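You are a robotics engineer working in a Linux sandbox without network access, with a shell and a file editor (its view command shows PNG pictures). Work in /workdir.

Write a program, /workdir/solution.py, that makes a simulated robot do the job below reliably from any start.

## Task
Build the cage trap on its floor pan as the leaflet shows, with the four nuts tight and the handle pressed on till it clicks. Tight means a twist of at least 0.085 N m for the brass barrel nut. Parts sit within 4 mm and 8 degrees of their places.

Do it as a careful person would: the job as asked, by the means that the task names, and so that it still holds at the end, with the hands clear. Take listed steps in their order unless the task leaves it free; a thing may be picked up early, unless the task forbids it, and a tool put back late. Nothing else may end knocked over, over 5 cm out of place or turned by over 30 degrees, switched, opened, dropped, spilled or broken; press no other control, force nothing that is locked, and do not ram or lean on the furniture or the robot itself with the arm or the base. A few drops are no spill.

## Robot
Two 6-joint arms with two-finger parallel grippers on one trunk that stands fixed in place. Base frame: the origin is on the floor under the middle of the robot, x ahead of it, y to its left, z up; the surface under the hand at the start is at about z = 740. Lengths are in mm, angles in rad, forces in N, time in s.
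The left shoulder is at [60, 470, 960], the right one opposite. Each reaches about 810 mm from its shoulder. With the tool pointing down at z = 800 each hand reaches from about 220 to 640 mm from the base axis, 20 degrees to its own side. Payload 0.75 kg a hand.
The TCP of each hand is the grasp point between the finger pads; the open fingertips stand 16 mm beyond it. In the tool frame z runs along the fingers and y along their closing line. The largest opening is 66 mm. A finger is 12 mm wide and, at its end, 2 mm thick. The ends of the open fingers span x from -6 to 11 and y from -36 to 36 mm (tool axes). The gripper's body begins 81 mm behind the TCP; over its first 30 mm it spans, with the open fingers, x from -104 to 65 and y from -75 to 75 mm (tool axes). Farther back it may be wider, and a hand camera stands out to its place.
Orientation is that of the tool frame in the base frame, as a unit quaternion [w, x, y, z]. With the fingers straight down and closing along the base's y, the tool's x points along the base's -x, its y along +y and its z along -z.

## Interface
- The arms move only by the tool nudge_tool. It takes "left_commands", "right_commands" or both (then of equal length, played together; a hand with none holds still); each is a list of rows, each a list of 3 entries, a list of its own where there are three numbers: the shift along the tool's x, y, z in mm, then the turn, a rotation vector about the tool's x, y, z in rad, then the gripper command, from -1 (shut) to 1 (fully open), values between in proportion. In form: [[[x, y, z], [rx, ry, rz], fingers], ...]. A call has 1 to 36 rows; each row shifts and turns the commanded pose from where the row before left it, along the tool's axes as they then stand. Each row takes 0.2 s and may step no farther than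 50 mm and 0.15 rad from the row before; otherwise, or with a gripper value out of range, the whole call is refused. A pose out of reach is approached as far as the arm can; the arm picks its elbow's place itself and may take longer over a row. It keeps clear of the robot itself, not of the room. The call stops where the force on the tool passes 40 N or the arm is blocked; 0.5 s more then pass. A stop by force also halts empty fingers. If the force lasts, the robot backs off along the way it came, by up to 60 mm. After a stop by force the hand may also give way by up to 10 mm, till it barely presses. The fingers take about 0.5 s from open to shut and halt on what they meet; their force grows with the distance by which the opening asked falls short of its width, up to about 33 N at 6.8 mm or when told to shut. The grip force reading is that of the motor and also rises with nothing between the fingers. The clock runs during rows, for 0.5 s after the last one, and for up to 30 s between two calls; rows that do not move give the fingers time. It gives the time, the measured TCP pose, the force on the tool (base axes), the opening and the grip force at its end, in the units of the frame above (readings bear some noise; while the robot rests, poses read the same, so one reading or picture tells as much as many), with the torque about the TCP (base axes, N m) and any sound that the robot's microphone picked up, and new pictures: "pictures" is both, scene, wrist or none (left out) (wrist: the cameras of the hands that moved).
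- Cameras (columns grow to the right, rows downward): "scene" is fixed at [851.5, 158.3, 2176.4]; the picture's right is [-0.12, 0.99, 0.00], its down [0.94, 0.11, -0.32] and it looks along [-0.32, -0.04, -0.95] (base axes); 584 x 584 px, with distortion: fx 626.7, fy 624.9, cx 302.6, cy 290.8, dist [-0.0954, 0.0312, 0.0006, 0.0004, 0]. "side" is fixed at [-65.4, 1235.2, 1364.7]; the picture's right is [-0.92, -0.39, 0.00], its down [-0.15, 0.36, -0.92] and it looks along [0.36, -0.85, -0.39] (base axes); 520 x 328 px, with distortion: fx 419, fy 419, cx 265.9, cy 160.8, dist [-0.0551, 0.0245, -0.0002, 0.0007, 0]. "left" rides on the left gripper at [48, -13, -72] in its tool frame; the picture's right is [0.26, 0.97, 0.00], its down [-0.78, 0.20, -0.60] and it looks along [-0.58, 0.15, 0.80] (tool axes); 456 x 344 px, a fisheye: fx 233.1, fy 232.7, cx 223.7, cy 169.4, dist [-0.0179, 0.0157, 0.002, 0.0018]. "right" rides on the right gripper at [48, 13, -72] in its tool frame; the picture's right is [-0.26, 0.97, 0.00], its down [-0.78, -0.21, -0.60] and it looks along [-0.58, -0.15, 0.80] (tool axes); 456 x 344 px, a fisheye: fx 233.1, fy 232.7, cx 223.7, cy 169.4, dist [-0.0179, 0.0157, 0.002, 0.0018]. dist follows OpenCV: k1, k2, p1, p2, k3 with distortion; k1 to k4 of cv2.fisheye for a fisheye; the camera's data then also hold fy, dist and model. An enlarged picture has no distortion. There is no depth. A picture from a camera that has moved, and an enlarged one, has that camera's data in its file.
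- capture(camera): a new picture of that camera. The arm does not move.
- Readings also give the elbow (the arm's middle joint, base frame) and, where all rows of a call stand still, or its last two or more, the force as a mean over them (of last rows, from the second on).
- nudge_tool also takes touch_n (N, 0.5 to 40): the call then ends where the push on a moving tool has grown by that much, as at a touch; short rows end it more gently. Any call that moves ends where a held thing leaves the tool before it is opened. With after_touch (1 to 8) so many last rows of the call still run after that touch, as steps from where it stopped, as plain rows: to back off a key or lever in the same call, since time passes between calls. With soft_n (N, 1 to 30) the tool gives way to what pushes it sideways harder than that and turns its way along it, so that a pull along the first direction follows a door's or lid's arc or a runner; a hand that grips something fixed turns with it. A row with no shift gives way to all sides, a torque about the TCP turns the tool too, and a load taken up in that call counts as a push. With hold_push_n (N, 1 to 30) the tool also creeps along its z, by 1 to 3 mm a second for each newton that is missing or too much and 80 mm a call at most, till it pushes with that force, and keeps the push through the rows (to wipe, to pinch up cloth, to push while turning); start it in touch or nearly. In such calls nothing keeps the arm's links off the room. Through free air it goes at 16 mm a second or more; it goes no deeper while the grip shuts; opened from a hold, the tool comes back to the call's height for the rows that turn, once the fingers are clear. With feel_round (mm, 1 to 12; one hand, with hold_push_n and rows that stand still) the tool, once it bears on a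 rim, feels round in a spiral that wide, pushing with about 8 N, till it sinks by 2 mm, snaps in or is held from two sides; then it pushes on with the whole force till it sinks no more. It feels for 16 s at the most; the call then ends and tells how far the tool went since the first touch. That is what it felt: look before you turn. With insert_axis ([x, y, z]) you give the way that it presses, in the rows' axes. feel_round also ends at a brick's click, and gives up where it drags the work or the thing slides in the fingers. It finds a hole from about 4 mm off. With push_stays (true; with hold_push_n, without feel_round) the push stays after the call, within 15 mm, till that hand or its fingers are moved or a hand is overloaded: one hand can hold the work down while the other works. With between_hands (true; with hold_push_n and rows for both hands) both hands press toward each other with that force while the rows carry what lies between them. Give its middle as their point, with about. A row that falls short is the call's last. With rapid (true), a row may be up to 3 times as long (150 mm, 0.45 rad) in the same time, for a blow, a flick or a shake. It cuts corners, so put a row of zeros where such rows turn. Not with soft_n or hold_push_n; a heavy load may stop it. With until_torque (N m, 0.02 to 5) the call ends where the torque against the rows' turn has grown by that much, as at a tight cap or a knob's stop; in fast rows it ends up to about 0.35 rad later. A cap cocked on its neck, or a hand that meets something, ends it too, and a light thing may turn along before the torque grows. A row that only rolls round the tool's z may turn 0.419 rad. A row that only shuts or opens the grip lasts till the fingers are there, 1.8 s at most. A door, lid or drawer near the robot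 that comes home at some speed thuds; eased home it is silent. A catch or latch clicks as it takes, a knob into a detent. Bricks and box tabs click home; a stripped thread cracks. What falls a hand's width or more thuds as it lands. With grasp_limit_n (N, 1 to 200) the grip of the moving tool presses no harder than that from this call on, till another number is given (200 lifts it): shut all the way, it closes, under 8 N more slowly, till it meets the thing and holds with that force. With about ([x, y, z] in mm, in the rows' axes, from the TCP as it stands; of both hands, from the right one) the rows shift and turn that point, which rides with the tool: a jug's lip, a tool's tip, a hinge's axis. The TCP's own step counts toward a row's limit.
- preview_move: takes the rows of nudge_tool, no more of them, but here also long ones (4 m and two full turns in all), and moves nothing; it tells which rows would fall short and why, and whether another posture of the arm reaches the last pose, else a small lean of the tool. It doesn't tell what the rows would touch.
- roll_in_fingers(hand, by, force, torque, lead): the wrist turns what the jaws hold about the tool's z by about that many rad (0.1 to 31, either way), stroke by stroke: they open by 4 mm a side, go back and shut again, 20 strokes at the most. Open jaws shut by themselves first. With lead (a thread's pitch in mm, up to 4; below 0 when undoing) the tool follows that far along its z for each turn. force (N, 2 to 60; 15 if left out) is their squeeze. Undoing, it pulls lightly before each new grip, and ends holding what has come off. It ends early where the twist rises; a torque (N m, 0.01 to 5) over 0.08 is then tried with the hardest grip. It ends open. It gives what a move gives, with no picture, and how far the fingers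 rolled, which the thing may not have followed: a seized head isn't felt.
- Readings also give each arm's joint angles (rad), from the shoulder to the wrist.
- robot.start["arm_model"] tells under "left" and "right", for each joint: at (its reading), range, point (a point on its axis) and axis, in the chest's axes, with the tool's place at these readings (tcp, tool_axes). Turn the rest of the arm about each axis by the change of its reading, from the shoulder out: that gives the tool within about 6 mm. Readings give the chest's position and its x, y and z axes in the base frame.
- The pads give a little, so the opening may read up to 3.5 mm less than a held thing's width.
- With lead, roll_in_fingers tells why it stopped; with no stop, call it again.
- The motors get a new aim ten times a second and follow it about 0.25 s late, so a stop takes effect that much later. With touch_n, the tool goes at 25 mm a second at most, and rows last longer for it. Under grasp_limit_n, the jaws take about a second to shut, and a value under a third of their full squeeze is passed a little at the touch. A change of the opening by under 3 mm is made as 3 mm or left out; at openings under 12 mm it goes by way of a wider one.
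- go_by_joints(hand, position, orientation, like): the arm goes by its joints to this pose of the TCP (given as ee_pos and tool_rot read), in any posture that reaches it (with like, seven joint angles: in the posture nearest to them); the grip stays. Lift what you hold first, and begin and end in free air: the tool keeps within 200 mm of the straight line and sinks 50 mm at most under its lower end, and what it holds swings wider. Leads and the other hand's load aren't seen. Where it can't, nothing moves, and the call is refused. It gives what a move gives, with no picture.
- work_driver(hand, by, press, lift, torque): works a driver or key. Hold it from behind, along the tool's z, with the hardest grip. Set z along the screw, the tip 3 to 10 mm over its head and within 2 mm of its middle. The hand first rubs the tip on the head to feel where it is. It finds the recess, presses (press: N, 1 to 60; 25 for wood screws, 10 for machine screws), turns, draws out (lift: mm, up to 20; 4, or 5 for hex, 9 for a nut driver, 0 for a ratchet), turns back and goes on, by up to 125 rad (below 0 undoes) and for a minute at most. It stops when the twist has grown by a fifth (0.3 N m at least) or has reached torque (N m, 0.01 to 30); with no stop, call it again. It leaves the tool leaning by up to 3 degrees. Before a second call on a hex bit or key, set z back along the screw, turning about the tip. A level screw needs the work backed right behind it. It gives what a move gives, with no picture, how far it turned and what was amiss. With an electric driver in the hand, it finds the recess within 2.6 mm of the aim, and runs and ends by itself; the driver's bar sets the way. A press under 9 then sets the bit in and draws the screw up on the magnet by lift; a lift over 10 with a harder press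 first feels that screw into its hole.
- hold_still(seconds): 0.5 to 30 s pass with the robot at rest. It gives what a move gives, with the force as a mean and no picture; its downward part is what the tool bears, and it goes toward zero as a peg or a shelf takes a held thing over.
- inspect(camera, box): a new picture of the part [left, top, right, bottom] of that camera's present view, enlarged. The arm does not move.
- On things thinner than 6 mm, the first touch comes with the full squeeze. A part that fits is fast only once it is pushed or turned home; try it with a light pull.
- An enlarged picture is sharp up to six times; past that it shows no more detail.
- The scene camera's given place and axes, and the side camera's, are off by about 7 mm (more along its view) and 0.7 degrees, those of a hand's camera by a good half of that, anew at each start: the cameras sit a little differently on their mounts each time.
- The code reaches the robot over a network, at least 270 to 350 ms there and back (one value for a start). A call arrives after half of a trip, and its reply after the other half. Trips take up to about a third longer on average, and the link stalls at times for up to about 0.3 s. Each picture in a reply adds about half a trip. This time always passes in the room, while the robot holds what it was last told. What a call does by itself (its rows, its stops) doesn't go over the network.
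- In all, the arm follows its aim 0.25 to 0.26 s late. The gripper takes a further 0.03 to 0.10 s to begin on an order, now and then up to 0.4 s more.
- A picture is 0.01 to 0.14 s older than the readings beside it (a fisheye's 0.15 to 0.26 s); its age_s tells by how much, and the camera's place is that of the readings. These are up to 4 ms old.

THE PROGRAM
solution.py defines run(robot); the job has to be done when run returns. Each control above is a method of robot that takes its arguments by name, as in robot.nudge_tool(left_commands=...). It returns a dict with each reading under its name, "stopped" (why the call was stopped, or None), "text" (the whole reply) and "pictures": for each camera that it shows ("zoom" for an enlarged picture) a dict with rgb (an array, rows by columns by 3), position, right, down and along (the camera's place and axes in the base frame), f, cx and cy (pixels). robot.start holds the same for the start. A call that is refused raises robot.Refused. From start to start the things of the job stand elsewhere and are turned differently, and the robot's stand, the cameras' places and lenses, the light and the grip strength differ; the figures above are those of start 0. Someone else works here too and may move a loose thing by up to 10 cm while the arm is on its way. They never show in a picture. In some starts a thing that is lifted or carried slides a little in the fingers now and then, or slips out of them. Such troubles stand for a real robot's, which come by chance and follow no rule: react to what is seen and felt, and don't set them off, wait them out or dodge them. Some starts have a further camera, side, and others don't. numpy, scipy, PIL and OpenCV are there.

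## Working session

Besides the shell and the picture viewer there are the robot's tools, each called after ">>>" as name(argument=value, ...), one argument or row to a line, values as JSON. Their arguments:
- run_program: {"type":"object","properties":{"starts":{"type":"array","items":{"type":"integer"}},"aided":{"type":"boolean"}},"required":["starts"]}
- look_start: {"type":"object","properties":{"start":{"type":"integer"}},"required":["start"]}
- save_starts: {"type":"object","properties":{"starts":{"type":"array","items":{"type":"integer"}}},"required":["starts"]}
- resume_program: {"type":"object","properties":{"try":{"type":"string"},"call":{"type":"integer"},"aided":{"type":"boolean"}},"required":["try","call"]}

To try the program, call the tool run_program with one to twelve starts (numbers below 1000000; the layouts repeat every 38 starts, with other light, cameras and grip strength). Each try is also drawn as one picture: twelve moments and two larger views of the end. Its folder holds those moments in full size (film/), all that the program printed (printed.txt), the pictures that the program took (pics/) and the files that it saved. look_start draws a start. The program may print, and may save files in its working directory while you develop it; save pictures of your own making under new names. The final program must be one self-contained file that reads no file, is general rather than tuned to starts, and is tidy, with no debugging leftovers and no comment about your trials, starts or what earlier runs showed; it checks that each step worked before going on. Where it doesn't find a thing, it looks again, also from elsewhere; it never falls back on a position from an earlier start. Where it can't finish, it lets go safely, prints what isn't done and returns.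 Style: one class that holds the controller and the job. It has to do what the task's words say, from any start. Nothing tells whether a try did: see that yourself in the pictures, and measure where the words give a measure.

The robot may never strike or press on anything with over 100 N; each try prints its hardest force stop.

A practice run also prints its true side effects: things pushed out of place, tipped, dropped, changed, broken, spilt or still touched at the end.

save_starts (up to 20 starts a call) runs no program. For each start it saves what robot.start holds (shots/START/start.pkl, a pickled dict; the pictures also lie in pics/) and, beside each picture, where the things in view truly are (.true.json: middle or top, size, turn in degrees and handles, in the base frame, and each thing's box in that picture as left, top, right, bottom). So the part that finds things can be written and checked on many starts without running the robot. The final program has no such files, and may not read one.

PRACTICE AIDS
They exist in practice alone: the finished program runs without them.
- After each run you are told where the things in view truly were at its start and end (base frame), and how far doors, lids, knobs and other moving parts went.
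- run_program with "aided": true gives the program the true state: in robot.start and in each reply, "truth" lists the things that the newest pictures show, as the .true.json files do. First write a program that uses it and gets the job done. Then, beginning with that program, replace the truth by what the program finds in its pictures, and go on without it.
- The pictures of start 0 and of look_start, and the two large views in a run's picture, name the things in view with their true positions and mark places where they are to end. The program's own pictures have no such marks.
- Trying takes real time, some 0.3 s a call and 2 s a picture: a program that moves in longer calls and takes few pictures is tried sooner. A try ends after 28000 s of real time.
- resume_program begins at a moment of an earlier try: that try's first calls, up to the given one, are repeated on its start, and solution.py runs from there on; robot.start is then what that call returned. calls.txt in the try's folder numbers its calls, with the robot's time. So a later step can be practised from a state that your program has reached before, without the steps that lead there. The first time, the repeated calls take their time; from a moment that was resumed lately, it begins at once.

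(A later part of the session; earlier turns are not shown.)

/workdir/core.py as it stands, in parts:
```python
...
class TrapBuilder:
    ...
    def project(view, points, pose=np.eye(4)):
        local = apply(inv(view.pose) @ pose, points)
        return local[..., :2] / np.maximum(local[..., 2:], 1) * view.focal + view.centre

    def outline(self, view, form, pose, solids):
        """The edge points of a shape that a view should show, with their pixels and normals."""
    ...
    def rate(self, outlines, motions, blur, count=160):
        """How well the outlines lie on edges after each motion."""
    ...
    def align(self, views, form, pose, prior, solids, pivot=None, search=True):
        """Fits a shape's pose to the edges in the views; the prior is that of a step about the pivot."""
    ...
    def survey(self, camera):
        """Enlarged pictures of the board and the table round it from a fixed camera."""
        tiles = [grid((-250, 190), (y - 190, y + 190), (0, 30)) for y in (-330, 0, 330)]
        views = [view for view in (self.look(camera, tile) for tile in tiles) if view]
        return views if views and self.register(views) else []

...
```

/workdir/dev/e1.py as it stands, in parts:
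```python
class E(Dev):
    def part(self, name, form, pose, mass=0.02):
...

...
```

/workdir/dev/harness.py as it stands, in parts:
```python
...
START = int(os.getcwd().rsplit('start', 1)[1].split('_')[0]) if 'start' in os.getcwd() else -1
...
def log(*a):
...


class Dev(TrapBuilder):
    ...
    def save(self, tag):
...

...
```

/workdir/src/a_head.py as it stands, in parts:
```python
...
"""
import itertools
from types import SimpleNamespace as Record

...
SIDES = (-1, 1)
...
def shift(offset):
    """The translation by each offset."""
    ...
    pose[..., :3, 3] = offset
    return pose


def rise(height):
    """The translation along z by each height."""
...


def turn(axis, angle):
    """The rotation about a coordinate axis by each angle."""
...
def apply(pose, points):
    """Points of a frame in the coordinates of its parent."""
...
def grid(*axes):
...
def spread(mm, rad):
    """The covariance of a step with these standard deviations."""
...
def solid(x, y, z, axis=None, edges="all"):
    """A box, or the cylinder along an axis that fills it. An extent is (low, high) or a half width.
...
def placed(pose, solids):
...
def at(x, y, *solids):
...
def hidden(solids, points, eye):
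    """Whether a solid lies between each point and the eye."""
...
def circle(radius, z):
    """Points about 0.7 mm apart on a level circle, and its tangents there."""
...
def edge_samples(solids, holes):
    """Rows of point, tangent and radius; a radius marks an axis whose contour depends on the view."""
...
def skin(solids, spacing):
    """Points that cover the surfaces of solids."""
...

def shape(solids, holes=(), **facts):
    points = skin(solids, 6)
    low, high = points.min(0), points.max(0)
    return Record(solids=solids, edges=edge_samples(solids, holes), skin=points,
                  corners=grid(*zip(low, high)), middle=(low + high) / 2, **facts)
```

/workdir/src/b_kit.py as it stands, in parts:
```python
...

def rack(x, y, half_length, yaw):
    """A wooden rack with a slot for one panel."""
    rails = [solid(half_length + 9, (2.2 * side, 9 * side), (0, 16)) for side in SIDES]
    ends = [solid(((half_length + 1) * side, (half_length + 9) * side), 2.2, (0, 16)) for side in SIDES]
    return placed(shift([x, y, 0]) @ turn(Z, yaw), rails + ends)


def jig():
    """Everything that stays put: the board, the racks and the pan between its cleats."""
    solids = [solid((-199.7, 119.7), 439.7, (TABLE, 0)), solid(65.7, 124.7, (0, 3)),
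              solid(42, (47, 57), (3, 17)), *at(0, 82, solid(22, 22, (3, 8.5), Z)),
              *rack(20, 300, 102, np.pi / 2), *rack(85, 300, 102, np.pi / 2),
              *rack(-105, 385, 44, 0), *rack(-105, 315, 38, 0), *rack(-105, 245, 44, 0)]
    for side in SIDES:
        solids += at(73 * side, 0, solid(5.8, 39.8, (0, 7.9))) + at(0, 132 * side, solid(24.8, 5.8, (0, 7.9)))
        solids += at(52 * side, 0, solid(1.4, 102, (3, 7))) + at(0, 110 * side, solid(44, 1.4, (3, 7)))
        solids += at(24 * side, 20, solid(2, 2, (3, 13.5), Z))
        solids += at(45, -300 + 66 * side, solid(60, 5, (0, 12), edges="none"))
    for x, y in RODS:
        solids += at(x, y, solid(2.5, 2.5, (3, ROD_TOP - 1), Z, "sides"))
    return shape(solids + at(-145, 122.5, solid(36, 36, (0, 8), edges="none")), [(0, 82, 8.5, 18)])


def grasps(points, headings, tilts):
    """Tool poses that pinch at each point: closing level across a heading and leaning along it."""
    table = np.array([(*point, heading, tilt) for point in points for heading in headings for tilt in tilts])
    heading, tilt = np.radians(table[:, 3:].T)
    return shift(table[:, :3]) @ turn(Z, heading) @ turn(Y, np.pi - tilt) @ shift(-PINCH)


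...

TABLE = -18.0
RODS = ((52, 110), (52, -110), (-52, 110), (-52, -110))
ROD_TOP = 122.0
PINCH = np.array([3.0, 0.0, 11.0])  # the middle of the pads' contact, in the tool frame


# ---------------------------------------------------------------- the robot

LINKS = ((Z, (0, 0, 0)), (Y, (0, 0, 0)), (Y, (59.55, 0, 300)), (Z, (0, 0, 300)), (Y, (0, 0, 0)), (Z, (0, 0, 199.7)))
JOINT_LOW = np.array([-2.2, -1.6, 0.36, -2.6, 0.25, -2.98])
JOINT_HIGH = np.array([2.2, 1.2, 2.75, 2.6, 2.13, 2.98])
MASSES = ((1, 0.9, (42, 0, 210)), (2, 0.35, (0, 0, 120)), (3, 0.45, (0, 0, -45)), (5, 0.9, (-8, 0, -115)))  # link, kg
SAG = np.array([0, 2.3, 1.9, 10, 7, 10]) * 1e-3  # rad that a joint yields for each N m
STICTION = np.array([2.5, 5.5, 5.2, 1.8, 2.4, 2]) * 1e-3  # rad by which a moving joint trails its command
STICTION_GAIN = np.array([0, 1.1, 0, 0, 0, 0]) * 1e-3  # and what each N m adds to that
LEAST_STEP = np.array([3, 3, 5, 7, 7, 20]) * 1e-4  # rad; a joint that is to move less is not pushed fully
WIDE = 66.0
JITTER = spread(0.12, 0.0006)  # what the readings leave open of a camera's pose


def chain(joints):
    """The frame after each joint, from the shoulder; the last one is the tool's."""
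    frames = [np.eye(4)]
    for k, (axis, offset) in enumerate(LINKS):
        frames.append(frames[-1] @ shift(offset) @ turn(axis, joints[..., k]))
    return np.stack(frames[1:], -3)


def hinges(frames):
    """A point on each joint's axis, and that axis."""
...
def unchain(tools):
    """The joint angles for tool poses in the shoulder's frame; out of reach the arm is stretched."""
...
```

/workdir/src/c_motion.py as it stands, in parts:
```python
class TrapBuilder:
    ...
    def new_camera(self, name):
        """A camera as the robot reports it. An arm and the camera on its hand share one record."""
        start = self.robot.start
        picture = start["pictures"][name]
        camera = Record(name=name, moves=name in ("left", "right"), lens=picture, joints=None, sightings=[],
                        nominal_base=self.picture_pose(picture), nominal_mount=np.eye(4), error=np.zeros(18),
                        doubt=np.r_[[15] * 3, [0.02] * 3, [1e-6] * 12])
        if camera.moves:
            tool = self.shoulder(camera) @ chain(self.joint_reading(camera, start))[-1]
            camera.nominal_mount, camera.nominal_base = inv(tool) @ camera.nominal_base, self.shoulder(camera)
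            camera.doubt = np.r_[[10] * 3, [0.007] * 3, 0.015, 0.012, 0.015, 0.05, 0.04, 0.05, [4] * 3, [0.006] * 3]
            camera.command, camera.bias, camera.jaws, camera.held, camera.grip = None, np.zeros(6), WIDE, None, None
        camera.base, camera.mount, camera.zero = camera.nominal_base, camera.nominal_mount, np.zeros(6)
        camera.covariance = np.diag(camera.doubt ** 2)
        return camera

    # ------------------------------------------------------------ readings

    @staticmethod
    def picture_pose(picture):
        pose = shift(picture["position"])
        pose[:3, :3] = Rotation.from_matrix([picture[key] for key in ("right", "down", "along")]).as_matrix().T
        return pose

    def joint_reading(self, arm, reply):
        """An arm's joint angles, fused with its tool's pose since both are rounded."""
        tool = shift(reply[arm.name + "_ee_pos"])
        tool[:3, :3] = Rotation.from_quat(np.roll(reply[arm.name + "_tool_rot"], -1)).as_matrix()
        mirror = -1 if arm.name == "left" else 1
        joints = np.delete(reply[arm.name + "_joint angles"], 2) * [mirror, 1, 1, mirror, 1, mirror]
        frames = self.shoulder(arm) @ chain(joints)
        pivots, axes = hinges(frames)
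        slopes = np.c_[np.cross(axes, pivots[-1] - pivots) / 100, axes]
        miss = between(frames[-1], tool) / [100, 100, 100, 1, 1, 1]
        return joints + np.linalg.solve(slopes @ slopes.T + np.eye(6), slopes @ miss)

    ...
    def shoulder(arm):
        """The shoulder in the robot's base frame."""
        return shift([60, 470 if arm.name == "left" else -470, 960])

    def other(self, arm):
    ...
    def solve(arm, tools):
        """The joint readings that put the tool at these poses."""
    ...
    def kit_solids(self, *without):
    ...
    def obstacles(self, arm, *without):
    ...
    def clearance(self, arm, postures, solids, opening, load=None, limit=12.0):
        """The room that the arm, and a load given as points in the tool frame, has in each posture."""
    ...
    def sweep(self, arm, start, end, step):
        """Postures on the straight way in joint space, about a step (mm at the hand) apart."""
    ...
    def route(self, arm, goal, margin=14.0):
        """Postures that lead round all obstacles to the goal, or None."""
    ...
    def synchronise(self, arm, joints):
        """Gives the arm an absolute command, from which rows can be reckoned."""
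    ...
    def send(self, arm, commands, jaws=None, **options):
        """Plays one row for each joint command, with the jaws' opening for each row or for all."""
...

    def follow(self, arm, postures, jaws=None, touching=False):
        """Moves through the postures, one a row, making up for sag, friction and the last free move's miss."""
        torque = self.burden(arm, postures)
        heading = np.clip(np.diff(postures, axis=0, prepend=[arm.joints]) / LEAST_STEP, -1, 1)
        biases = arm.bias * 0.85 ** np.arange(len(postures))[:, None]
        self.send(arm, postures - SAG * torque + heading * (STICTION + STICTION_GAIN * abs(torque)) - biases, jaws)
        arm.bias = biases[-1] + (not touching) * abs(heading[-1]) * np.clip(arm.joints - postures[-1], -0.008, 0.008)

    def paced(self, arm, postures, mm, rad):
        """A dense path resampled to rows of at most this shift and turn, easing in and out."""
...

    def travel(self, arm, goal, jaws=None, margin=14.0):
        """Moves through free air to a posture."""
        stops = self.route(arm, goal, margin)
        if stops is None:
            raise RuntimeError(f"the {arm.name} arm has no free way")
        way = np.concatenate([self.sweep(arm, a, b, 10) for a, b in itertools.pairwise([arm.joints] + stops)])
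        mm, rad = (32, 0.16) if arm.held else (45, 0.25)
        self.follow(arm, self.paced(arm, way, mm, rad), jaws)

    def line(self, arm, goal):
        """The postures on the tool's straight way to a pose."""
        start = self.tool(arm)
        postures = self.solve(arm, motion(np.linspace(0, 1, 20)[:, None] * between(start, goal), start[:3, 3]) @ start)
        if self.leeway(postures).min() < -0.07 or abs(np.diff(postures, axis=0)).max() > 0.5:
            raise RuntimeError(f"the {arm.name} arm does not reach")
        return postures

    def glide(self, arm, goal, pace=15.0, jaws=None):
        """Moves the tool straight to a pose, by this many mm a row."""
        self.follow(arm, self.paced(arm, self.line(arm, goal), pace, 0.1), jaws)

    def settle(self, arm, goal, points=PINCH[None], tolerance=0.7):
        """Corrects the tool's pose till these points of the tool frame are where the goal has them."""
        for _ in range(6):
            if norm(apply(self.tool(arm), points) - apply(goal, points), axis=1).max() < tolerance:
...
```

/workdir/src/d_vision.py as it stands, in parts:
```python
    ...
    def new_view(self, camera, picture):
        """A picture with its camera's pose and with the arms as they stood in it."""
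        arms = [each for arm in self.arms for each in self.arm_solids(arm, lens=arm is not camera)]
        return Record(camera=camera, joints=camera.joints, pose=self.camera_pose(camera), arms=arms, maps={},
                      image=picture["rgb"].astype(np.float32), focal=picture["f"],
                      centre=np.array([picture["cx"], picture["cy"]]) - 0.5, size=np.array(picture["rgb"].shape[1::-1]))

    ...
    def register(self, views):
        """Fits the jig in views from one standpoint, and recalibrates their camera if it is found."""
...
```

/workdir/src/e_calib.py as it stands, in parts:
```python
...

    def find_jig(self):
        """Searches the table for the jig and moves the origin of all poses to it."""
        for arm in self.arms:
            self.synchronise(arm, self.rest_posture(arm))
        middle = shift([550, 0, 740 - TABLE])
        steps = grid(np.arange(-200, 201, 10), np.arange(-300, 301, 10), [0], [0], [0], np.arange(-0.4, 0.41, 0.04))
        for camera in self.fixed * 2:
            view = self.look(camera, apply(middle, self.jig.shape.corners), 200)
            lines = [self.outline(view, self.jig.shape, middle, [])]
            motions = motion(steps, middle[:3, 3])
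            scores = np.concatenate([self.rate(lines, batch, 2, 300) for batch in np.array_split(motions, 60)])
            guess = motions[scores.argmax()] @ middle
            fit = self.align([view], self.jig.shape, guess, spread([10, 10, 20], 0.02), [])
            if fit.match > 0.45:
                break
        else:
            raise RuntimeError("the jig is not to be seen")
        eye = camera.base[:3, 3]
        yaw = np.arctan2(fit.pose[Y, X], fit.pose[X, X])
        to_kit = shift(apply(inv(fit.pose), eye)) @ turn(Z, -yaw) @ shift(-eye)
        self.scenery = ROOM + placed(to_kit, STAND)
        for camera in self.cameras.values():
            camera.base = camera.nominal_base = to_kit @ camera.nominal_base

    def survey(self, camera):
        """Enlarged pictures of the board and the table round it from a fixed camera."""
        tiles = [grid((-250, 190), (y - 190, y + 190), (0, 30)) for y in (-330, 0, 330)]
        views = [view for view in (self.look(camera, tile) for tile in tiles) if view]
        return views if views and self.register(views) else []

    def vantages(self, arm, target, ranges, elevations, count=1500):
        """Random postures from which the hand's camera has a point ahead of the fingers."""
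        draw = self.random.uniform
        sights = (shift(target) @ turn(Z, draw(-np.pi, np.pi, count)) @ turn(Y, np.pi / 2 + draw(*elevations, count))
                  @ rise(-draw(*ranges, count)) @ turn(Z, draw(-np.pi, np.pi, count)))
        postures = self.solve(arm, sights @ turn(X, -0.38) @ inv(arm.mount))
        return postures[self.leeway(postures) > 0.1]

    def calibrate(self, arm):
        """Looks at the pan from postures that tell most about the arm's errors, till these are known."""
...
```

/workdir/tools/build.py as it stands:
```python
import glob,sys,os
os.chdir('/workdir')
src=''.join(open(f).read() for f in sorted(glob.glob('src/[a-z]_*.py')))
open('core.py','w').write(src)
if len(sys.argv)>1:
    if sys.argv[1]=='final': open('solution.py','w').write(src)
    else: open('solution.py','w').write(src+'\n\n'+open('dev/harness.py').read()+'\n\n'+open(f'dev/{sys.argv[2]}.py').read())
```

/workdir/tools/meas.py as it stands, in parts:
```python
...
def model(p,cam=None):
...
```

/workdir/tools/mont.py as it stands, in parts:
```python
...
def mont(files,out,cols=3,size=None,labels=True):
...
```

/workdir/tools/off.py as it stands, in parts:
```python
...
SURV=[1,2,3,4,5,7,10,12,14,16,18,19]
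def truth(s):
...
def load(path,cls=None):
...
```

View /workdir/v/a.png

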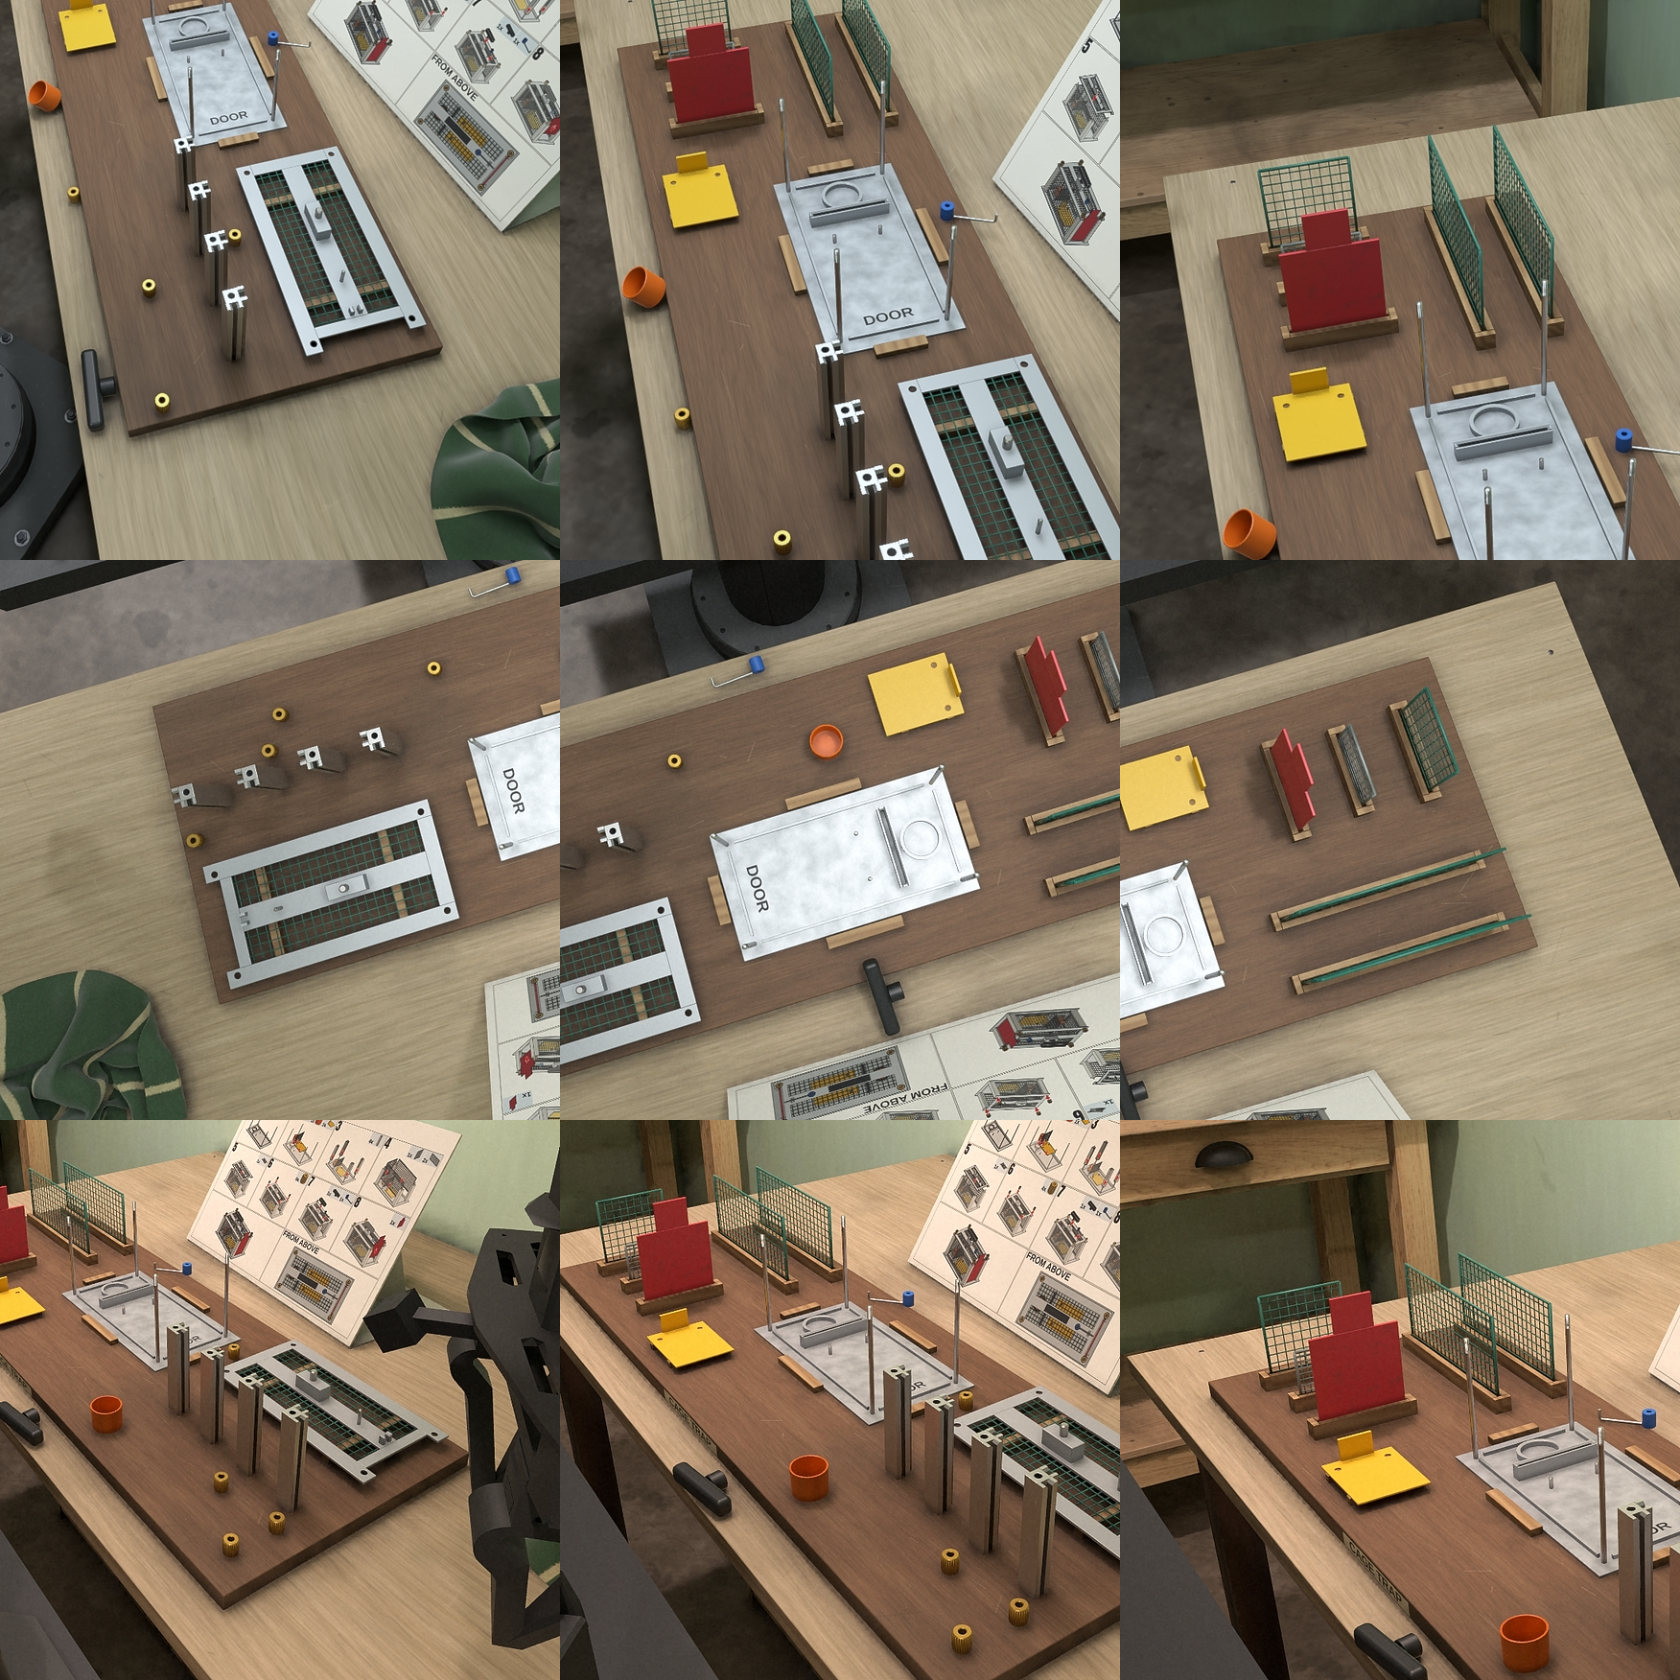

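```bash
cd /workdir && tail -2 runs/013_start1/log.txt | head -1 | cut -c1-900; python3 - <<'E'
p='src/b_kit.py'; s=open(p).read()
head=s[:s.index("def rack(")]
body=s[s.index("def rack("):s.index("def grasps(")]
robot=s[s.index("# ---------------------------------------------------------------- the robot"):]
consts='''TABLE = -18.0
BOARD = ((-199.7, 119.7), (-439.7, 439.7))
BOARD_COLOUR = np.array([118.0, 94.0, 75.0])
RODS = ((52, 110), (52, -110), (-52, 110), (-52, -110))
ROD_TOP = 122.0
PINCH = np.array([3.0, 0.0, 11.0])  # the middle of the pads' contact, in the tool frame
UPRIGHT = np.eye(4)[None]

# The ranges of red over green, green over blue and green, in a picture balanced on the board.
YELLOW = ((0.95, 1.5), (1.6, 99), (45, 999))
RED = ((1.52, 99), (0.3, 99), (8, 999))
BLUE = ((0, 0.95), (0, 0.8), (20, 999))
GREEN = ((0, 0.9), (0.9, 1.7), (20, 999))
GREY = ((0.85, 1.1), (0.85, 1.1), (80, 999))
BLACK = ((0.8, 1.13), (0.8, 1.2), (0, 90))


def ground(points):
    """The height of the board or the table under each point."""
    low, high = np.transpose(BOARD)
    return np.where(((points[..., :2] > low) & (points[..., :2] < high)).all(-1), 0, TABLE)


def spun(poses, count, span=2 * np.pi):
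    """Each pose in so many headings, evenly spread over a span."""
    return (turn(Z, np.arange(count) * span / count)[:, None] @ poses).reshape(-1, 4, 4)


'''
parts='''def grasps(width, points, headings, lean, frame=np.eye(4)):
    """The ways to pinch at each point: closing across a heading, and leaning along it by up to so many degrees."""
    tilts = [tilt for tilt in sorted((*range(-180, 180, 15), 38, 51)) if abs(tilt) <= lean]
    return [Record(width=width, pose=shift(point) @ frame @ turn(Z, np.radians(heading))
                   @ turn(Y, np.radians(180 - tilt)) @ shift(-PINCH))
            for point in points for heading in headings for tilt in tilts]


def mesh_panel(name, half_length, height, colour):
    frame = [solid(half_length, 1.5, (z, z + 3), X, "sides") for z in (0, height - 3)]
    frame += [solid((half_length * side, (half_length - 3) * side), 1.5, (0, height), Z, "sides") for side in SIDES]
    points = grid(np.linspace(16 - half_length, half_length - 16, 5 if half_length > 60 else 3), [0], [height - 15])
    return shape(frame + [solid(half_length - 4, 0.6, (4, height - 4), edges="none")], name=name, colour=colour,
                 mass=4e-6 * half_length * height, likes=spun(UPRIGHT, 2), grasps=grasps(3, points, (0, 180), 90),
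                 rests=spun(turn(X, [0, np.pi / 2]), 24, np.pi))


def post():
    lips = [solid((7, 13), (2.1 * side, 7 * side), (0, 105)) for side in SIDES]
    return shape([solid(7, 7, (0, 105))] + lips + placed(turn(Z, -np.pi / 2), lips), [(0, 0, 0, 3.2), (0, 0, 105, 3.2)],
                 name="corner post", colour=GREY, mass=0.05, likes=UPRIGHT,
                 grasps=grasps(20, grid([0], [-3], (88, 50)), (0, 180), 120)
                 + grasps(20, grid([3], [0], (88, 50)), (90, -90), 120),
                 rests=spun(np.r_[UPRIGHT, turn(Y, np.pi / 2) @ spun(UPRIGHT, 4)], 36))


def roof():
    solids = [solid(46, (104, 120), (0, 3)), solid(46, (-106, -94), (0, 3)), solid(12, (-94, 104), (0, 3)),
              solid(7.8, (0, 40), (3, 20)), *at(0, 20, solid(4, 4, (20, 31.5), Z)),
              *at(0, -52, solid(2, 2, (3, 21.5), Z))]
    for side in SIDES:
        solids += [solid((46 * side, 63 * side), 120, (0, 3)), solid((2.5 * side, 6.3 * side), (-93, -87), (3, 11)),
                   solid((13 * side, 45 * side), (-93, 103), (0.5, 1.5), edges="none")]
    return shape(solids, [(x, y, z, 3.5) for x, y in RODS for z in (0, 3)],
                 name="roof", colour=GREY, mass=0.1, likes=UPRIGHT, rests=spun(UPRIGHT, 120),
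                 grasps=grasps(16, grid([0], (7, 33), [13]), (90, -90), 51) + grasps(40, [(0, 20, 13)], (0, 180), 75))


def treadle():
    return shape([solid(34, 42.5, (0, 2)), solid(16, (39.5, 42.5), (2, 24))],
                 [(24 * side, 27.5, 2, 3.1) for side in SIDES], name="treadle", colour=YELLOW, mass=0.02,
                 likes=UPRIGHT, grasps=grasps(3, [(0, 41, 12.5)], (0, 180), 51), rests=spun(UPRIGHT, 48))


def shutter():
    return shape([solid(44, 1.5, (0, 100)), solid(20, 1.5, (100, 135))], name="shutter", colour=RED, mass=0.03,
                 likes=spun(UPRIGHT, 2), grasps=grasps(3, [(0, 0, 121), (-28, 0, 80), (28, 0, 80)], (0, 180), 90),
                 rests=spun(turn(X, [0, np.pi / 2]), 48))


def cup():
    return shape([solid(17, 17, (0, 26), Z)], [(0, 0, 26, 15.5)], name="bait cup", colour=RED, mass=0.01, squeeze=12,
                 likes=spun(UPRIGHT, 24), grasps=grasps(34, [(0, 0, 18)], range(0, 360, 30), 60),
                 rests=np.r_[UPRIGHT, spun(turn(Y, [0.35, 0.7, 1.1, np.pi / 2]), 16)])


def nut():
    over, headings = turn(Y, np.pi), range(0, 360, 30)
    return shape([solid(6.9, 6.9, (0, 16), Z)], [(0, 0, 0, 3.3), (0, 0, 16, 3.3)],
                 name="nut", colour=YELLOW, mass=0.015, likes=spun(np.array([np.eye(4), rise(16) @ over]), 24),
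                 grasps=grasps(14, [(0, 0, 10)], headings, 51) + grasps(14, [(0, 0, 6)], (0, 180), 51, over),
                 rests=np.r_[UPRIGHT, spun(turn(Y, [np.pi / 2]), 12, np.pi)])


def lever():
    return shape([solid(7, 7, (0, 16), Z), solid(1.5, (-52, -7), (1, 4), Y, "sides"),
                  solid(1.5, (-53.5, -50.5), (2, 14), Z)], [(0, 0, 0, 3), (0, 0, 16, 3)],
                 name="lever", colour=BLUE, mass=0.01, likes=UPRIGHT, painted=1,
                 grasps=grasps(14, [(0, 0, 10)], (0, 30, 150, 180, 210, 330), 75)
                 + grasps(14, [(0, 0, 12.5)], (60, 90, 120, 240, 270, 300), 75),
                 rests=spun(turn(Y, [0, np.pi / 2, -np.pi / 2]), 48))


def handle():
    width, length, low, high, radius = 7.5, 40, 12, 24, 3.5
    core = np.array([(radius - width, width - radius), (radius - length, length - radius), (low + radius, high - radius)])
    bar = []
    for axis in (X, Y, Z):
        bar.append(solid(*(core + np.outer(np.eye(3)[axis], [0.2 - radius, radius - 0.2])), edges="none"))
        bar += [solid(*spans, axis, "sides") for spans in itertools.product(
            *[[ends] if k == axis else np.add.outer(ends, [-radius, radius]) for k, ends in enumerate(core)])]
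    return shape(bar + [solid(9, 9, (0, low), Z)], name="handle", colour=BLACK, mass=0.02, likes=spun(UPRIGHT, 2),
                 grasps=grasps(2 * width, grid([0], (-27, 0, 27), [18]), (90, -90), 75)
                 + grasps(high - low, grid((-2, 2), (-28, 28), [18]), (90, -90), 180, turn(Y, np.pi / 2)),
                 rests=np.r_[spun(UPRIGHT, 24, np.pi), spun(turn(X, [-0.3, 0, 0.3]) @ turn(Y, np.pi / 2), 48)])


'''
open(p,'w').write(head+consts+body.replace("solid((-199.7, 119.7), 439.7, (TABLE, 0))","solid(*BOARD, (TABLE, 0))")+parts+robot)
p='src/a_head.py'; s=open(p).read()
old=s[s.index("def shape("):]
new='''def shape(solids, holes=(), painted=None, squeeze=200, **facts):
    """A body's model. So many of its solids are painted in its colour, and it bears this squeeze (N).

    The facts of a part also hold its mass (kg), its grasps, the orientations in which it rests, and its
    likes: the poses in which it is the same.
    """
    points = skin(solids, 6)
    low, high = points.min(0), points.max(0)
    paint = skin(solids[:painted], 4)
    return Record(solids=solids, edges=edge_samples(solids, holes), skin=points, squeeze=squeeze,
                  paint=0.8 * paint[::1 + len(paint) // 80] + 0.2 * paint.mean(0),
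                  corners=grid(*zip(low, high)), middle=(low + high) / 2, **facts)


'''
open(p,'w').write(s.replace(old,new).replace("import itertools\n","import functools\nimport itertools\n"))
E
cat > src/f_find.py <<'E'

    # ------------------------------------------------------------ finding parts

    def observe(self, part, cameras, prior, pivot=None):
        """Updates a part's pose from new pictures; False if they don't show it near where it should be."""
        corners = apply(part.pose, part.shape.corners)
        views = [view for view in (self.look(camera, corners) for camera in cameras) if view]
        fits = [self.align(views, part.shape, part.pose, scale * prior, self.kit_solids(part), pivot) for scale in (1, 12)]
        fit = fits[bool(fits[1].match > fits[0].match + 0.06)]
        if fit.match > SURE_MATCH and fit.count > 30:
            part.pose = fit.pose
        return part.pose is fit.pose

    def colours(self, view, points):
        """A view's colours at these points; black outside it."""
        pixels = np.float32(self.project(view, points)).reshape(-1, points.shape[-2], 2)
        return cv2.remap(view.image, pixels, None, cv2.INTER_LINEAR).reshape(points.shape)

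    def has_colour(self, view, points, colour):
        red, green, blue = np.moveaxis(self.colours(view, points) * view.camera.balance, -1, 0)
        low, high = np.transpose(colour)
        measures = np.stack([(red + 3) / (green + 3), (green + 3) / (blue + 3), green], -1)
        return ((measures > low) & (measures < high)).all(-1)

    def spots(self, view, form):
        """The places on the board and round it where a view shows a part's colour on nothing known."""
        xs, ys = np.arange(-236, 190, 2), np.arange(-490, 490, 2)
        points = grid(xs, ys, [8]).reshape(len(xs), len(ys), 3)
        points[..., Z] += ground(points)
        board = self.colours(view, points)[points[..., Z] > 0]
        if board.any(1).sum() > 3000:
            view.camera.balance = BOARD_COLOUR / np.median(board[board.any(1)], axis=0)
        mask = self.has_colour(view, points, form.colour)
        known = [Record(**{**vars(each), "half": each.half + 2.5}) for each in self.kit_solids()[:-len(self.scenery)]]
        mask[mask] = ~hidden(known + view.arms, points[mask], view.pose[:3, 3])
        cover, spots = cv2.GaussianBlur(np.float32(mask), (0, 0), 2.5), []
        while cover.max() > 0.2 and len(spots) < 8:
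            spots.append(points[np.unravel_index(cover.argmax(), cover.shape)])
            cover[norm(points - spots[-1], axis=2) < 10 + 0.5 * np.ptp(form.paint, axis=0).max()] = 0
        return spots

    def recognise(self, view, form, spot):
        """The best fit of a part that rests somehow near a spot."""
        reach = 9 + 0.3 * np.ptp(form.paint, axis=0).max()
        offsets = grid(*[np.arange(-reach, reach, reach / 14)] * 2, [0])
        guesses = []
        for rest in form.rests:
            pose = shift(spot - apply(rest, form.paint.mean(0))) @ rest
            points = apply(pose, form.skin)
            points = points[np.argsort(points[:, Z])[:len(points) // 2:1 + len(points) // 60]] + offsets[:, None]
            motions = shift(offsets) @ rise((ground(points) - points[..., Z]).max(1))
            scores = self.rate([self.outline(view, form, pose, [])], motions, 2, 80)
            scores *= self.has_colour(view, apply(motions @ pose, form.paint[::3]), form.colour).mean(1)
            guesses.append((scores.max(), motions[scores.argmax()] @ pose))
        fits = [self.align([view], form, pose, spread([2, 2, 1.5], 0.08), self.kit_solids()[:-len(self.scenery)])
                for _, pose in sorted(guesses, key=lambda guess: -guess[0])[:4]]
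        for fit in fits:
            fit.match *= min(1, self.has_colour(view, apply(fit.pose, form.paint), form.colour).mean() / 0.6, fit.count / 30)
        return max(fits, key=lambda fit: fit.match)

    def search(self, views):
        """Looks for the parts whose places are not known in these views, and closely where one may be."""
        for view in views:
            for form in {part.shape.name: part.shape for part in self.parts if part.pose is None}.values():
                for spot in self.spots(view, form):
                    missing = [part for part in self.parts if part.shape is form and part.pose is None]
                    close = missing and self.look(view.camera, spot[None], 10 + np.ptp(form.corners, axis=0).max())
                    if close and (fit := self.recognise(close, form, spot)).match > FOUND_MATCH:
                        missing[0].pose = fit.pose
E
python3 - <<'E'
p='/workdir/src/b_kit.py'; s=open(p).read()
s=s.replace("JITTER = spread(","SURE_MATCH, FOUND_MATCH = 0.33, 0.42  # the share of its edges that shows a part where it is expected, and anywhere\nJITTER = spread(")
open(p,'w').write(s)
p='/workdir/src/c_motion.py'; s=open(p).read()
s=s.replace("doubt=np.r_[[15] * 3, [0.02] * 3, [1e-6] * 12])","doubt=np.r_[[15] * 3, [0.02] * 3, [1e-6] * 12], balance=np.ones(3))")
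open(p,'w').write(s)
E
python3 tools/build.py
cat > tools/t_find.py <<'E'
from off import *
import time
class B(TrapBuilder):
    def look(self,camera,points,margin=12):
        v=self.cur; px=self.project(v,points)[0]; k=2.3; h=110
        M=np.array([[k,0,h*k-px[0]*k],[0,k,h*k-px[1]*k]]); n=int(2*h*k)
        return Record(**{**vars(v),'image':cv2.warpAffine(v.image,M,(n,n),flags=cv2.INTER_CUBIC),'maps':{},'focal':v.focal*k,'centre':M[:,:2]@v.centre+M[:,2],'size':np.array([n,n])})
    def recognise(self,view,form,spot):
        t=time.time(); fit=super().recognise(view,form,spot)
        im=np.ascontiguousarray(np.clip(view.image,0,255).astype(np.uint8)[:,:,::-1]); c=view.size[0]//2; r=int(view.focal*(12+.75*np.ptp(form.corners,axis=0).max())/norm(spot-view.pose[:3,3])); r=min(r,c); k=150/(2*r)
        im=cv2.resize(im[c-r:c+r,c-r:c+r],(150,150))
        for u,w in (self.outline(view,form,fit.pose,[]).pixels-(c-r)+.5)*k-.5: cv2.circle(im,(int(u*16),int(w*16)),6,(0,255,0) if fit.match>FOUND_MATCH else (0,0,255),-1,cv2.LINE_AA,4)
        cv2.putText(im,f'{self.s} {form.name[-4:]} {fit.match:.2f} {np.degrees(np.arccos(fit.pose[2,2])):.0f}',(2,12),0,.42,(0,255,255)); cv2.putText(im,f'{time.time()-t:.1f}s',(2,146),0,.4,(0,255,255)); ims.append(im); return fit
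F=dict(post=post(),roof=roof(),tr=treadle(),gd=mesh_panel('guard',38,62,GREY),ep=mesh_panel('end',44,100,GREEN),sh=shutter(),lp=mesh_panel('long',102,100,GREEN),nut=nut(),cup=cup(),lever=lever(),handle=handle())
ims=[];res={}
for s in [int(a) for a in sys.argv[1:]] or SURV:
    b=load(f'runs/013_start{s}/state/*survey.pkl',B); b.s=s
    for c in b.cameras.values(): c.balance=np.ones(3)
    P=lambda k,p=None: b.parts.append(Record(shape=F[k],pose=p))
    for k in range(4): P('post',shift([-85,-200-62*k,0])); P('nut')
    P('roof',shift([45,-300,12]));P('tr',shift([-145,122.5,8]));P('gd',shift([-105,315,0]));P('ep',shift([-105,385,0]));P('sh',shift([-105,245,0]))
    for x in (20,85): P('lp',shift([x,300,0])@turn(Z,np.pi/2))
    P('cup');P('lever');P('handle'); t=time.time()
    for v in b.V:
        b.cur=v; b.search([v])
    print(s,round(time.time()-t,1),'missing',[p.shape.name for p in b.parts if p.pose is None],end=' err ')
    res[s]=[(p.shape.name,p.pose) for p in b.parts if p.shape.name in('nut','bait cup','lever','handle')]
    for t in truth(s):
        c=[apply(p.pose,p.shape.middle) for p in b.parts if p.pose is not None and p.shape.name in('nut','bait cup','lever') and t['name'].endswith(p.shape.name)]
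        if c: print(t['name'].split()[-1],round(norm(np.array(c)-t['kit'],axis=1).min(),1),end=' ')
    print()
pickle.dump(res,open('v/loose.pkl','wb'))
from mont import mont
mont(ims,'v/a.png',12)
E
OMP_NUM_THREADS=1 python3 tools/t_find.py
```

```text
[9 t6 w18] ['stopped', 'text', '1.88 times; it has an f, cx and cy of its own', 'pictures'] {'position': array([ 238. ,  635. , 1122.9]), 'right': array([-0.87,  0.49, -0.01]), 'down': array([0.39, 0.69, 0.61]), 'along': array([ 0.31,  0.53, -0.79]), 'f': 438.1, 'cx': 289.4, 'cy': 278.7, 'age_s': 0.178}
1 4.7 missing [] err cup 0.7 lever 1.1 nut 1.6 nut 1.1 nut 0.7 
2 4.2 missing [] err cup 0.4 lever 1.1 nut 1.5 nut 1.0 nut 0.8 
3 15.6 missing [] err cup 1.5 lever 0.7 nut 1.7 nut 0.7 nut 1.3 
4 4.5 missing [] err cup 5.7 lever 1.8 nut 2.6 nut 2.3 nut 1.6 
5 4.8 missing [] err cup 0.2 lever 1.6 nut 1.3 nut 0.5 nut 0.9 
7 4.7 missing [] err cup 0.7 lever 0.8 nut 21.3 nut 0.8 nut 1.2 
10 4.9 missing [] err cup 0.6 lever 1.8 nut 1.9 nut 1.8 nut 1.3 
12 12.7 missing [] err cup 2.3 lever 1.5 nut 1.4 nut 1.1 nut 1.4 
14 4.8 missing [] err cup 4.0 lever 63.9 nut 0.2 nut 0.9 nut 1.3 
16 5.1 missing [] err cup 0.7 lever 1.1 nut 1.3 nut 1.2 nut 0.9 
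18 9.0 missing [] err cup 0.2 lever 1.5 nut 1.3 nut 1.1 nut 0.8 
19 6.9 missing [] err cup 0.9 lever 1.0 nut 0.8 nut 1.1 nut 1.2 
```

View /workdir/v/a.png

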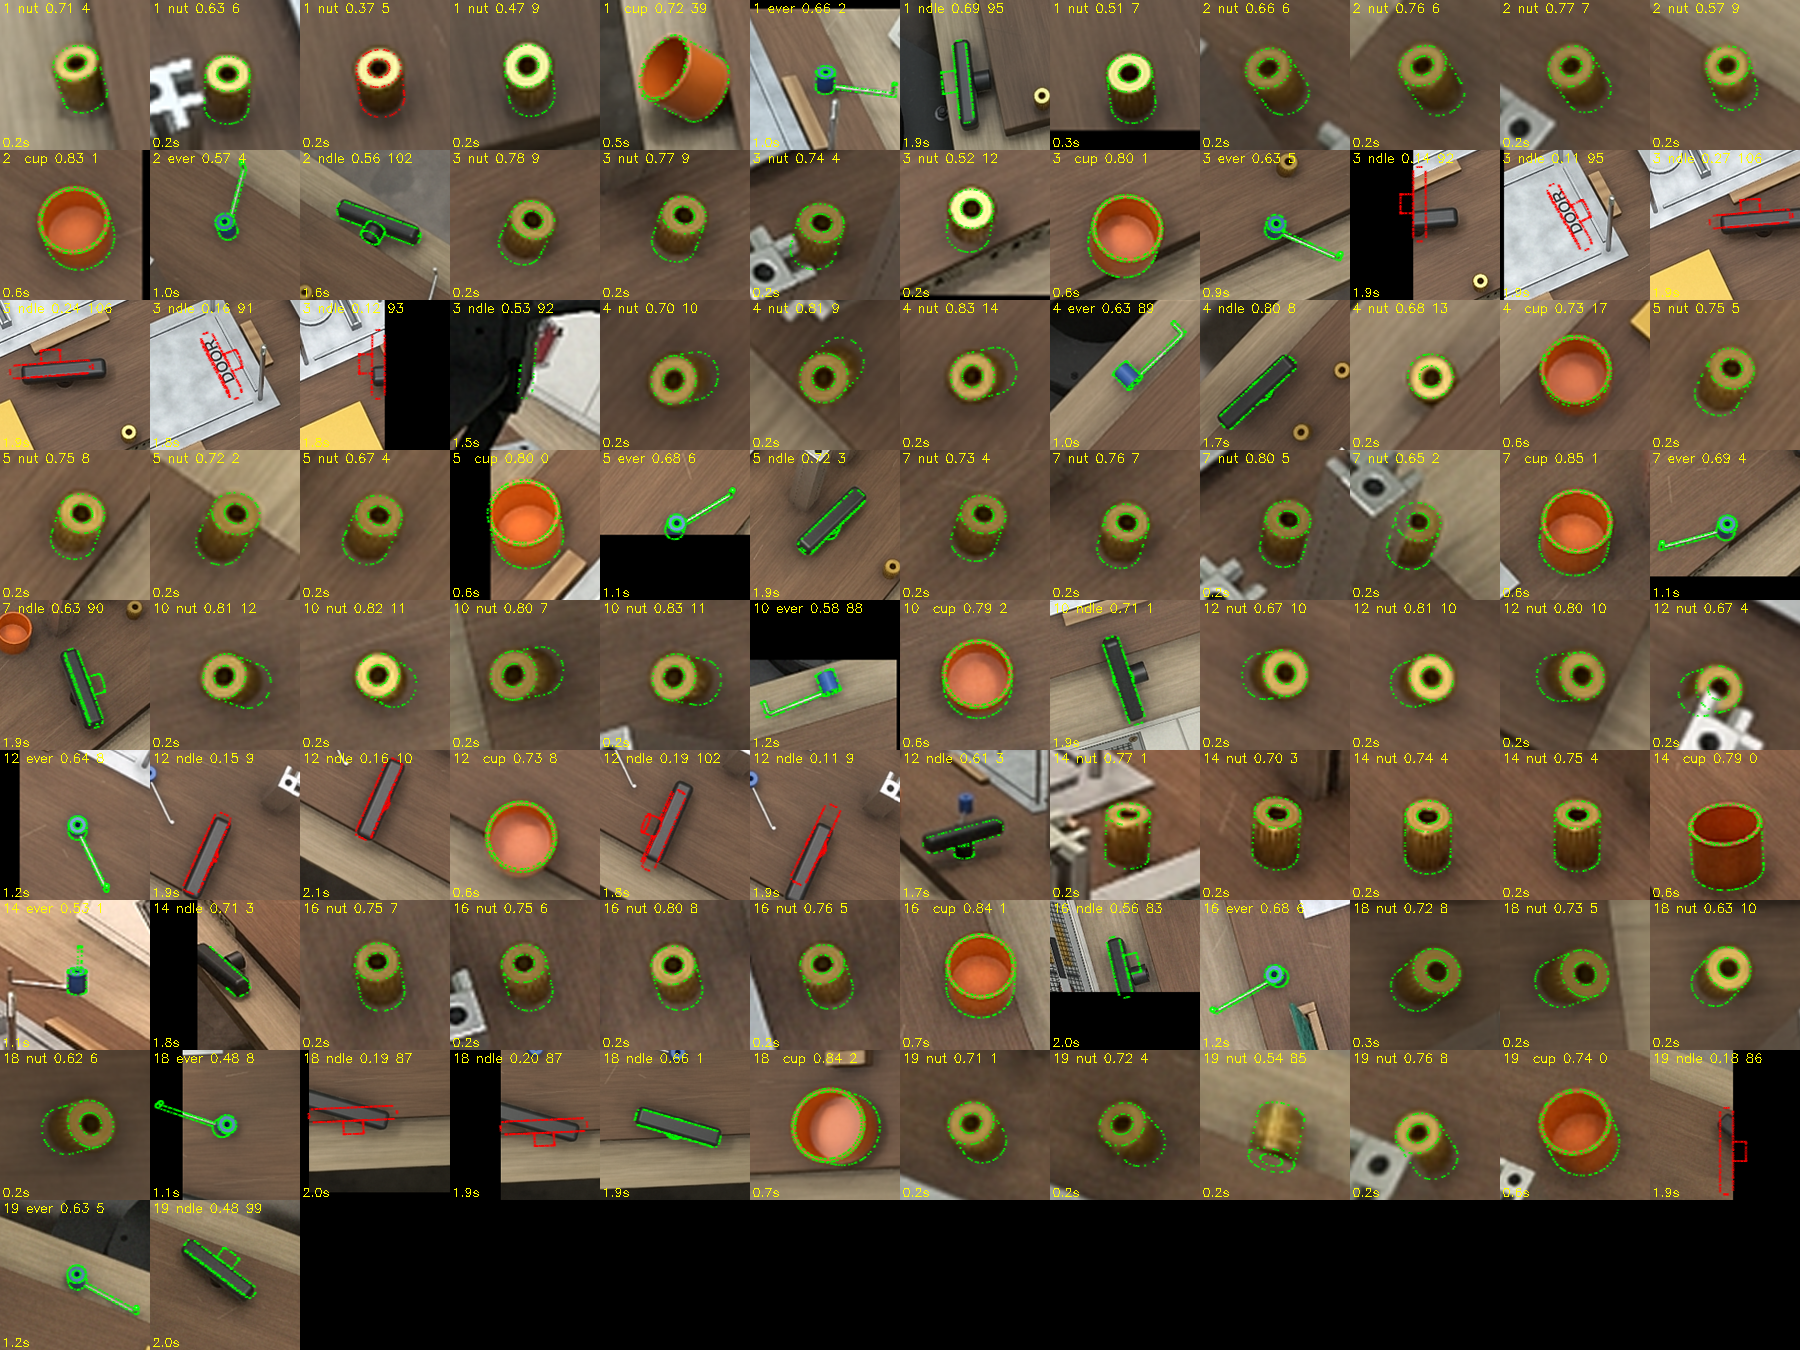

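```bash
cd /workdir && python3 - <<'E'
p='src/e_calib.py'; s=open(p).read()
old=s[s.index("    @staticmethod\n    def rest_posture"):s.index("        middle = shift([550")]
new='''    def find_jig(self):
        """Swings the arms aside, searches the table for the jig and moves the origin of all poses to it."""
        for arm in self.arms:
            self.synchronise(arm, np.array([0.8 * arm.side, -0.25, 1.85, 0, 1.5, 0]))
'''
s=s.replace(old,new)
old=s[s.index("    def survey("):s.index("    def vantages(")]
s=s.replace(old,'')
open(p,'w').write(s)
p='src/c_motion.py'; s=open(p).read()
s=s.replace('''        if camera.moves:
            tool =''','''        if camera.moves:
            camera.side = 1 if name == "left" else -1
            tool =''')
s=s.replace('''        mirror = -1 if arm.name == "left" else 1
        joints = np.delete(reply[arm.name + "_joint angles"], 2) * [mirror, 1, 1, mirror, 1, mirror]''','''        joints = np.delete(reply[arm.name + "_joint angles"], 2) * [-arm.side, 1, 1, -arm.side, 1, -arm.side]''')
s=s.replace('shift([60, 470 if arm.name == "left" else -470, 960])','shift([60, 470 * arm.side, 960])')
old=s[s.index("    def travel("):s.index("    def line(")]
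new='''    def travel(self, arm, goal, jaws=None, margin=14.0):
        """Moves through free air to a posture and comes to rest; the other arm makes way if need be."""
        stops = self.route(arm, goal, margin)
        if stops is None and not self.other(arm).held and (way := self.route(self.other(arm), self.lookout(self.other(arm)))):
            self.traverse(self.other(arm), way)
            stops = self.route(arm, goal, margin)
        if stops is None:
            raise RuntimeError(f"the {arm.name} arm has no free way")
        self.traverse(arm, stops, jaws)

    def traverse(self, arm, stops, jaws=None):
        way = np.concatenate([self.sweep(arm, a, b, 10) for a, b in itertools.pairwise([arm.joints] + stops)])
        rows = self.paced(arm, way, *((32, 0.16) if arm.held else (45, 0.25)))
        self.follow(arm, rows, jaws, pause=1)

    def lookout(self, arm):
        """The posture beside the board from which an idle arm's camera overlooks it."""
        return self.solve(arm, shift([-160, 530 * arm.side, 260]) @ turn(Z, -1.5 * arm.side) @ turn(Y, np.pi))

    def park(self, arm):
        if abs(arm.joints - self.lookout(arm)).max() > 0.1:
            self.travel(arm, self.lookout(arm), None if arm.held else WIDE)

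'''
s=s.replace(old,new)
s=s.replace("def follow(self, arm, postures, jaws=None, touching=False):","def follow(self, arm, postures, jaws=None, touching=False, pause=0):")
s=s.replace('''        self.send(arm, postures - SAG * torque + heading * (STICTION + STICTION_GAIN * abs(torque)) - biases, jaws)
''','''        commands = postures - SAG * torque + heading * (STICTION + STICTION_GAIN * abs(torque)) - biases
        self.send(arm, np.pad(commands, ((0, pause), (0, 0)), "edge"), jaws)
''')
open(p,'w').write(s)
p='src/d_vision.py'; s=open(p).read()
s=s.replace('''        """A picture with its camera's pose and with the arms as they stood in it."""
''','''        """A picture with its camera's pose and with the arms as they stood in it."""
        if camera.moves:
            camera.joints = unchain(inv(self.shoulder(camera)) @ self.picture_pose(picture) @ inv(camera.nominal_mount))
''')
open(p,'w').write(s)
E
cat > dev/e3.py <<'E'
def run(robot):
    b = Dev(robot); V = []; C = []
    def keep(v):
        v.maps = {}; v.image = v.image.astype(np.uint8); return v
    try:
        for k in range(4): b.parts.append(Record(shape=post(), pose=shift([-85, -200 - 62 * k, 0])))
        b.parts.append(Record(shape=shutter(), pose=shift([-105, 245, 0])))
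        b.find_jig()
        for a in b.arms: b.calibrate(a); b.park(a)
        b.save('cal')
        cams = [b.fixed[0]] + b.arms
        for c in cams:
            vs = [v for v in (b.look(c, grid((-250, 190), (y - 170, y + 170), (0, 30))) for y in (-320, 0, 320)) if v]
            b.register(vs); V += [keep(v) for v in vs]
        L = pickle.load(open('/workdir/v/loose.pkl', 'rb'))[START]
        for name, pose in L:
            C.append((name, pose, [keep(v) for v in (b.look(c, apply(pose, np.array([[0, 0, 8]])), 65 if name in ('handle', 'lever') else 40) for c in cams) if v]))
        b.N = []
        for name, pose in L:
            if name == 'handle' or (name == 'lever' and START in (10, 4, 7)) or (name == 'nut' and pose[2, 2] < .5):
                t = apply(pose, np.array([0, 0, 10.])); a = b.arms[int(t[1] < 0)]
                for k in range(3):
                    P = b.vantages(a, t, (150, 230), ((0.45, 0.7), (0.5, 0.9), (1.2, 1.5))[k], 5000)
                    for q in P[:100]:
                        if b.clearance(a, q, b.obstacles(a), WIDE, limit=26)[0] > 25 and b.route(a, q):
                            b.travel(a, q); b.N.append((name, pose, keep(b.look(a, t[None], 20 if name == 'nut' else 55)))); break
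                b.park(a)
    except Exception:
        log(traceback.format_exc()); print(traceback.format_exc()[-300:])
    b.V = V; b.C = C; b.save('survey')
E
python3 tools/build.py dev e3
```

```text
(no output)
```

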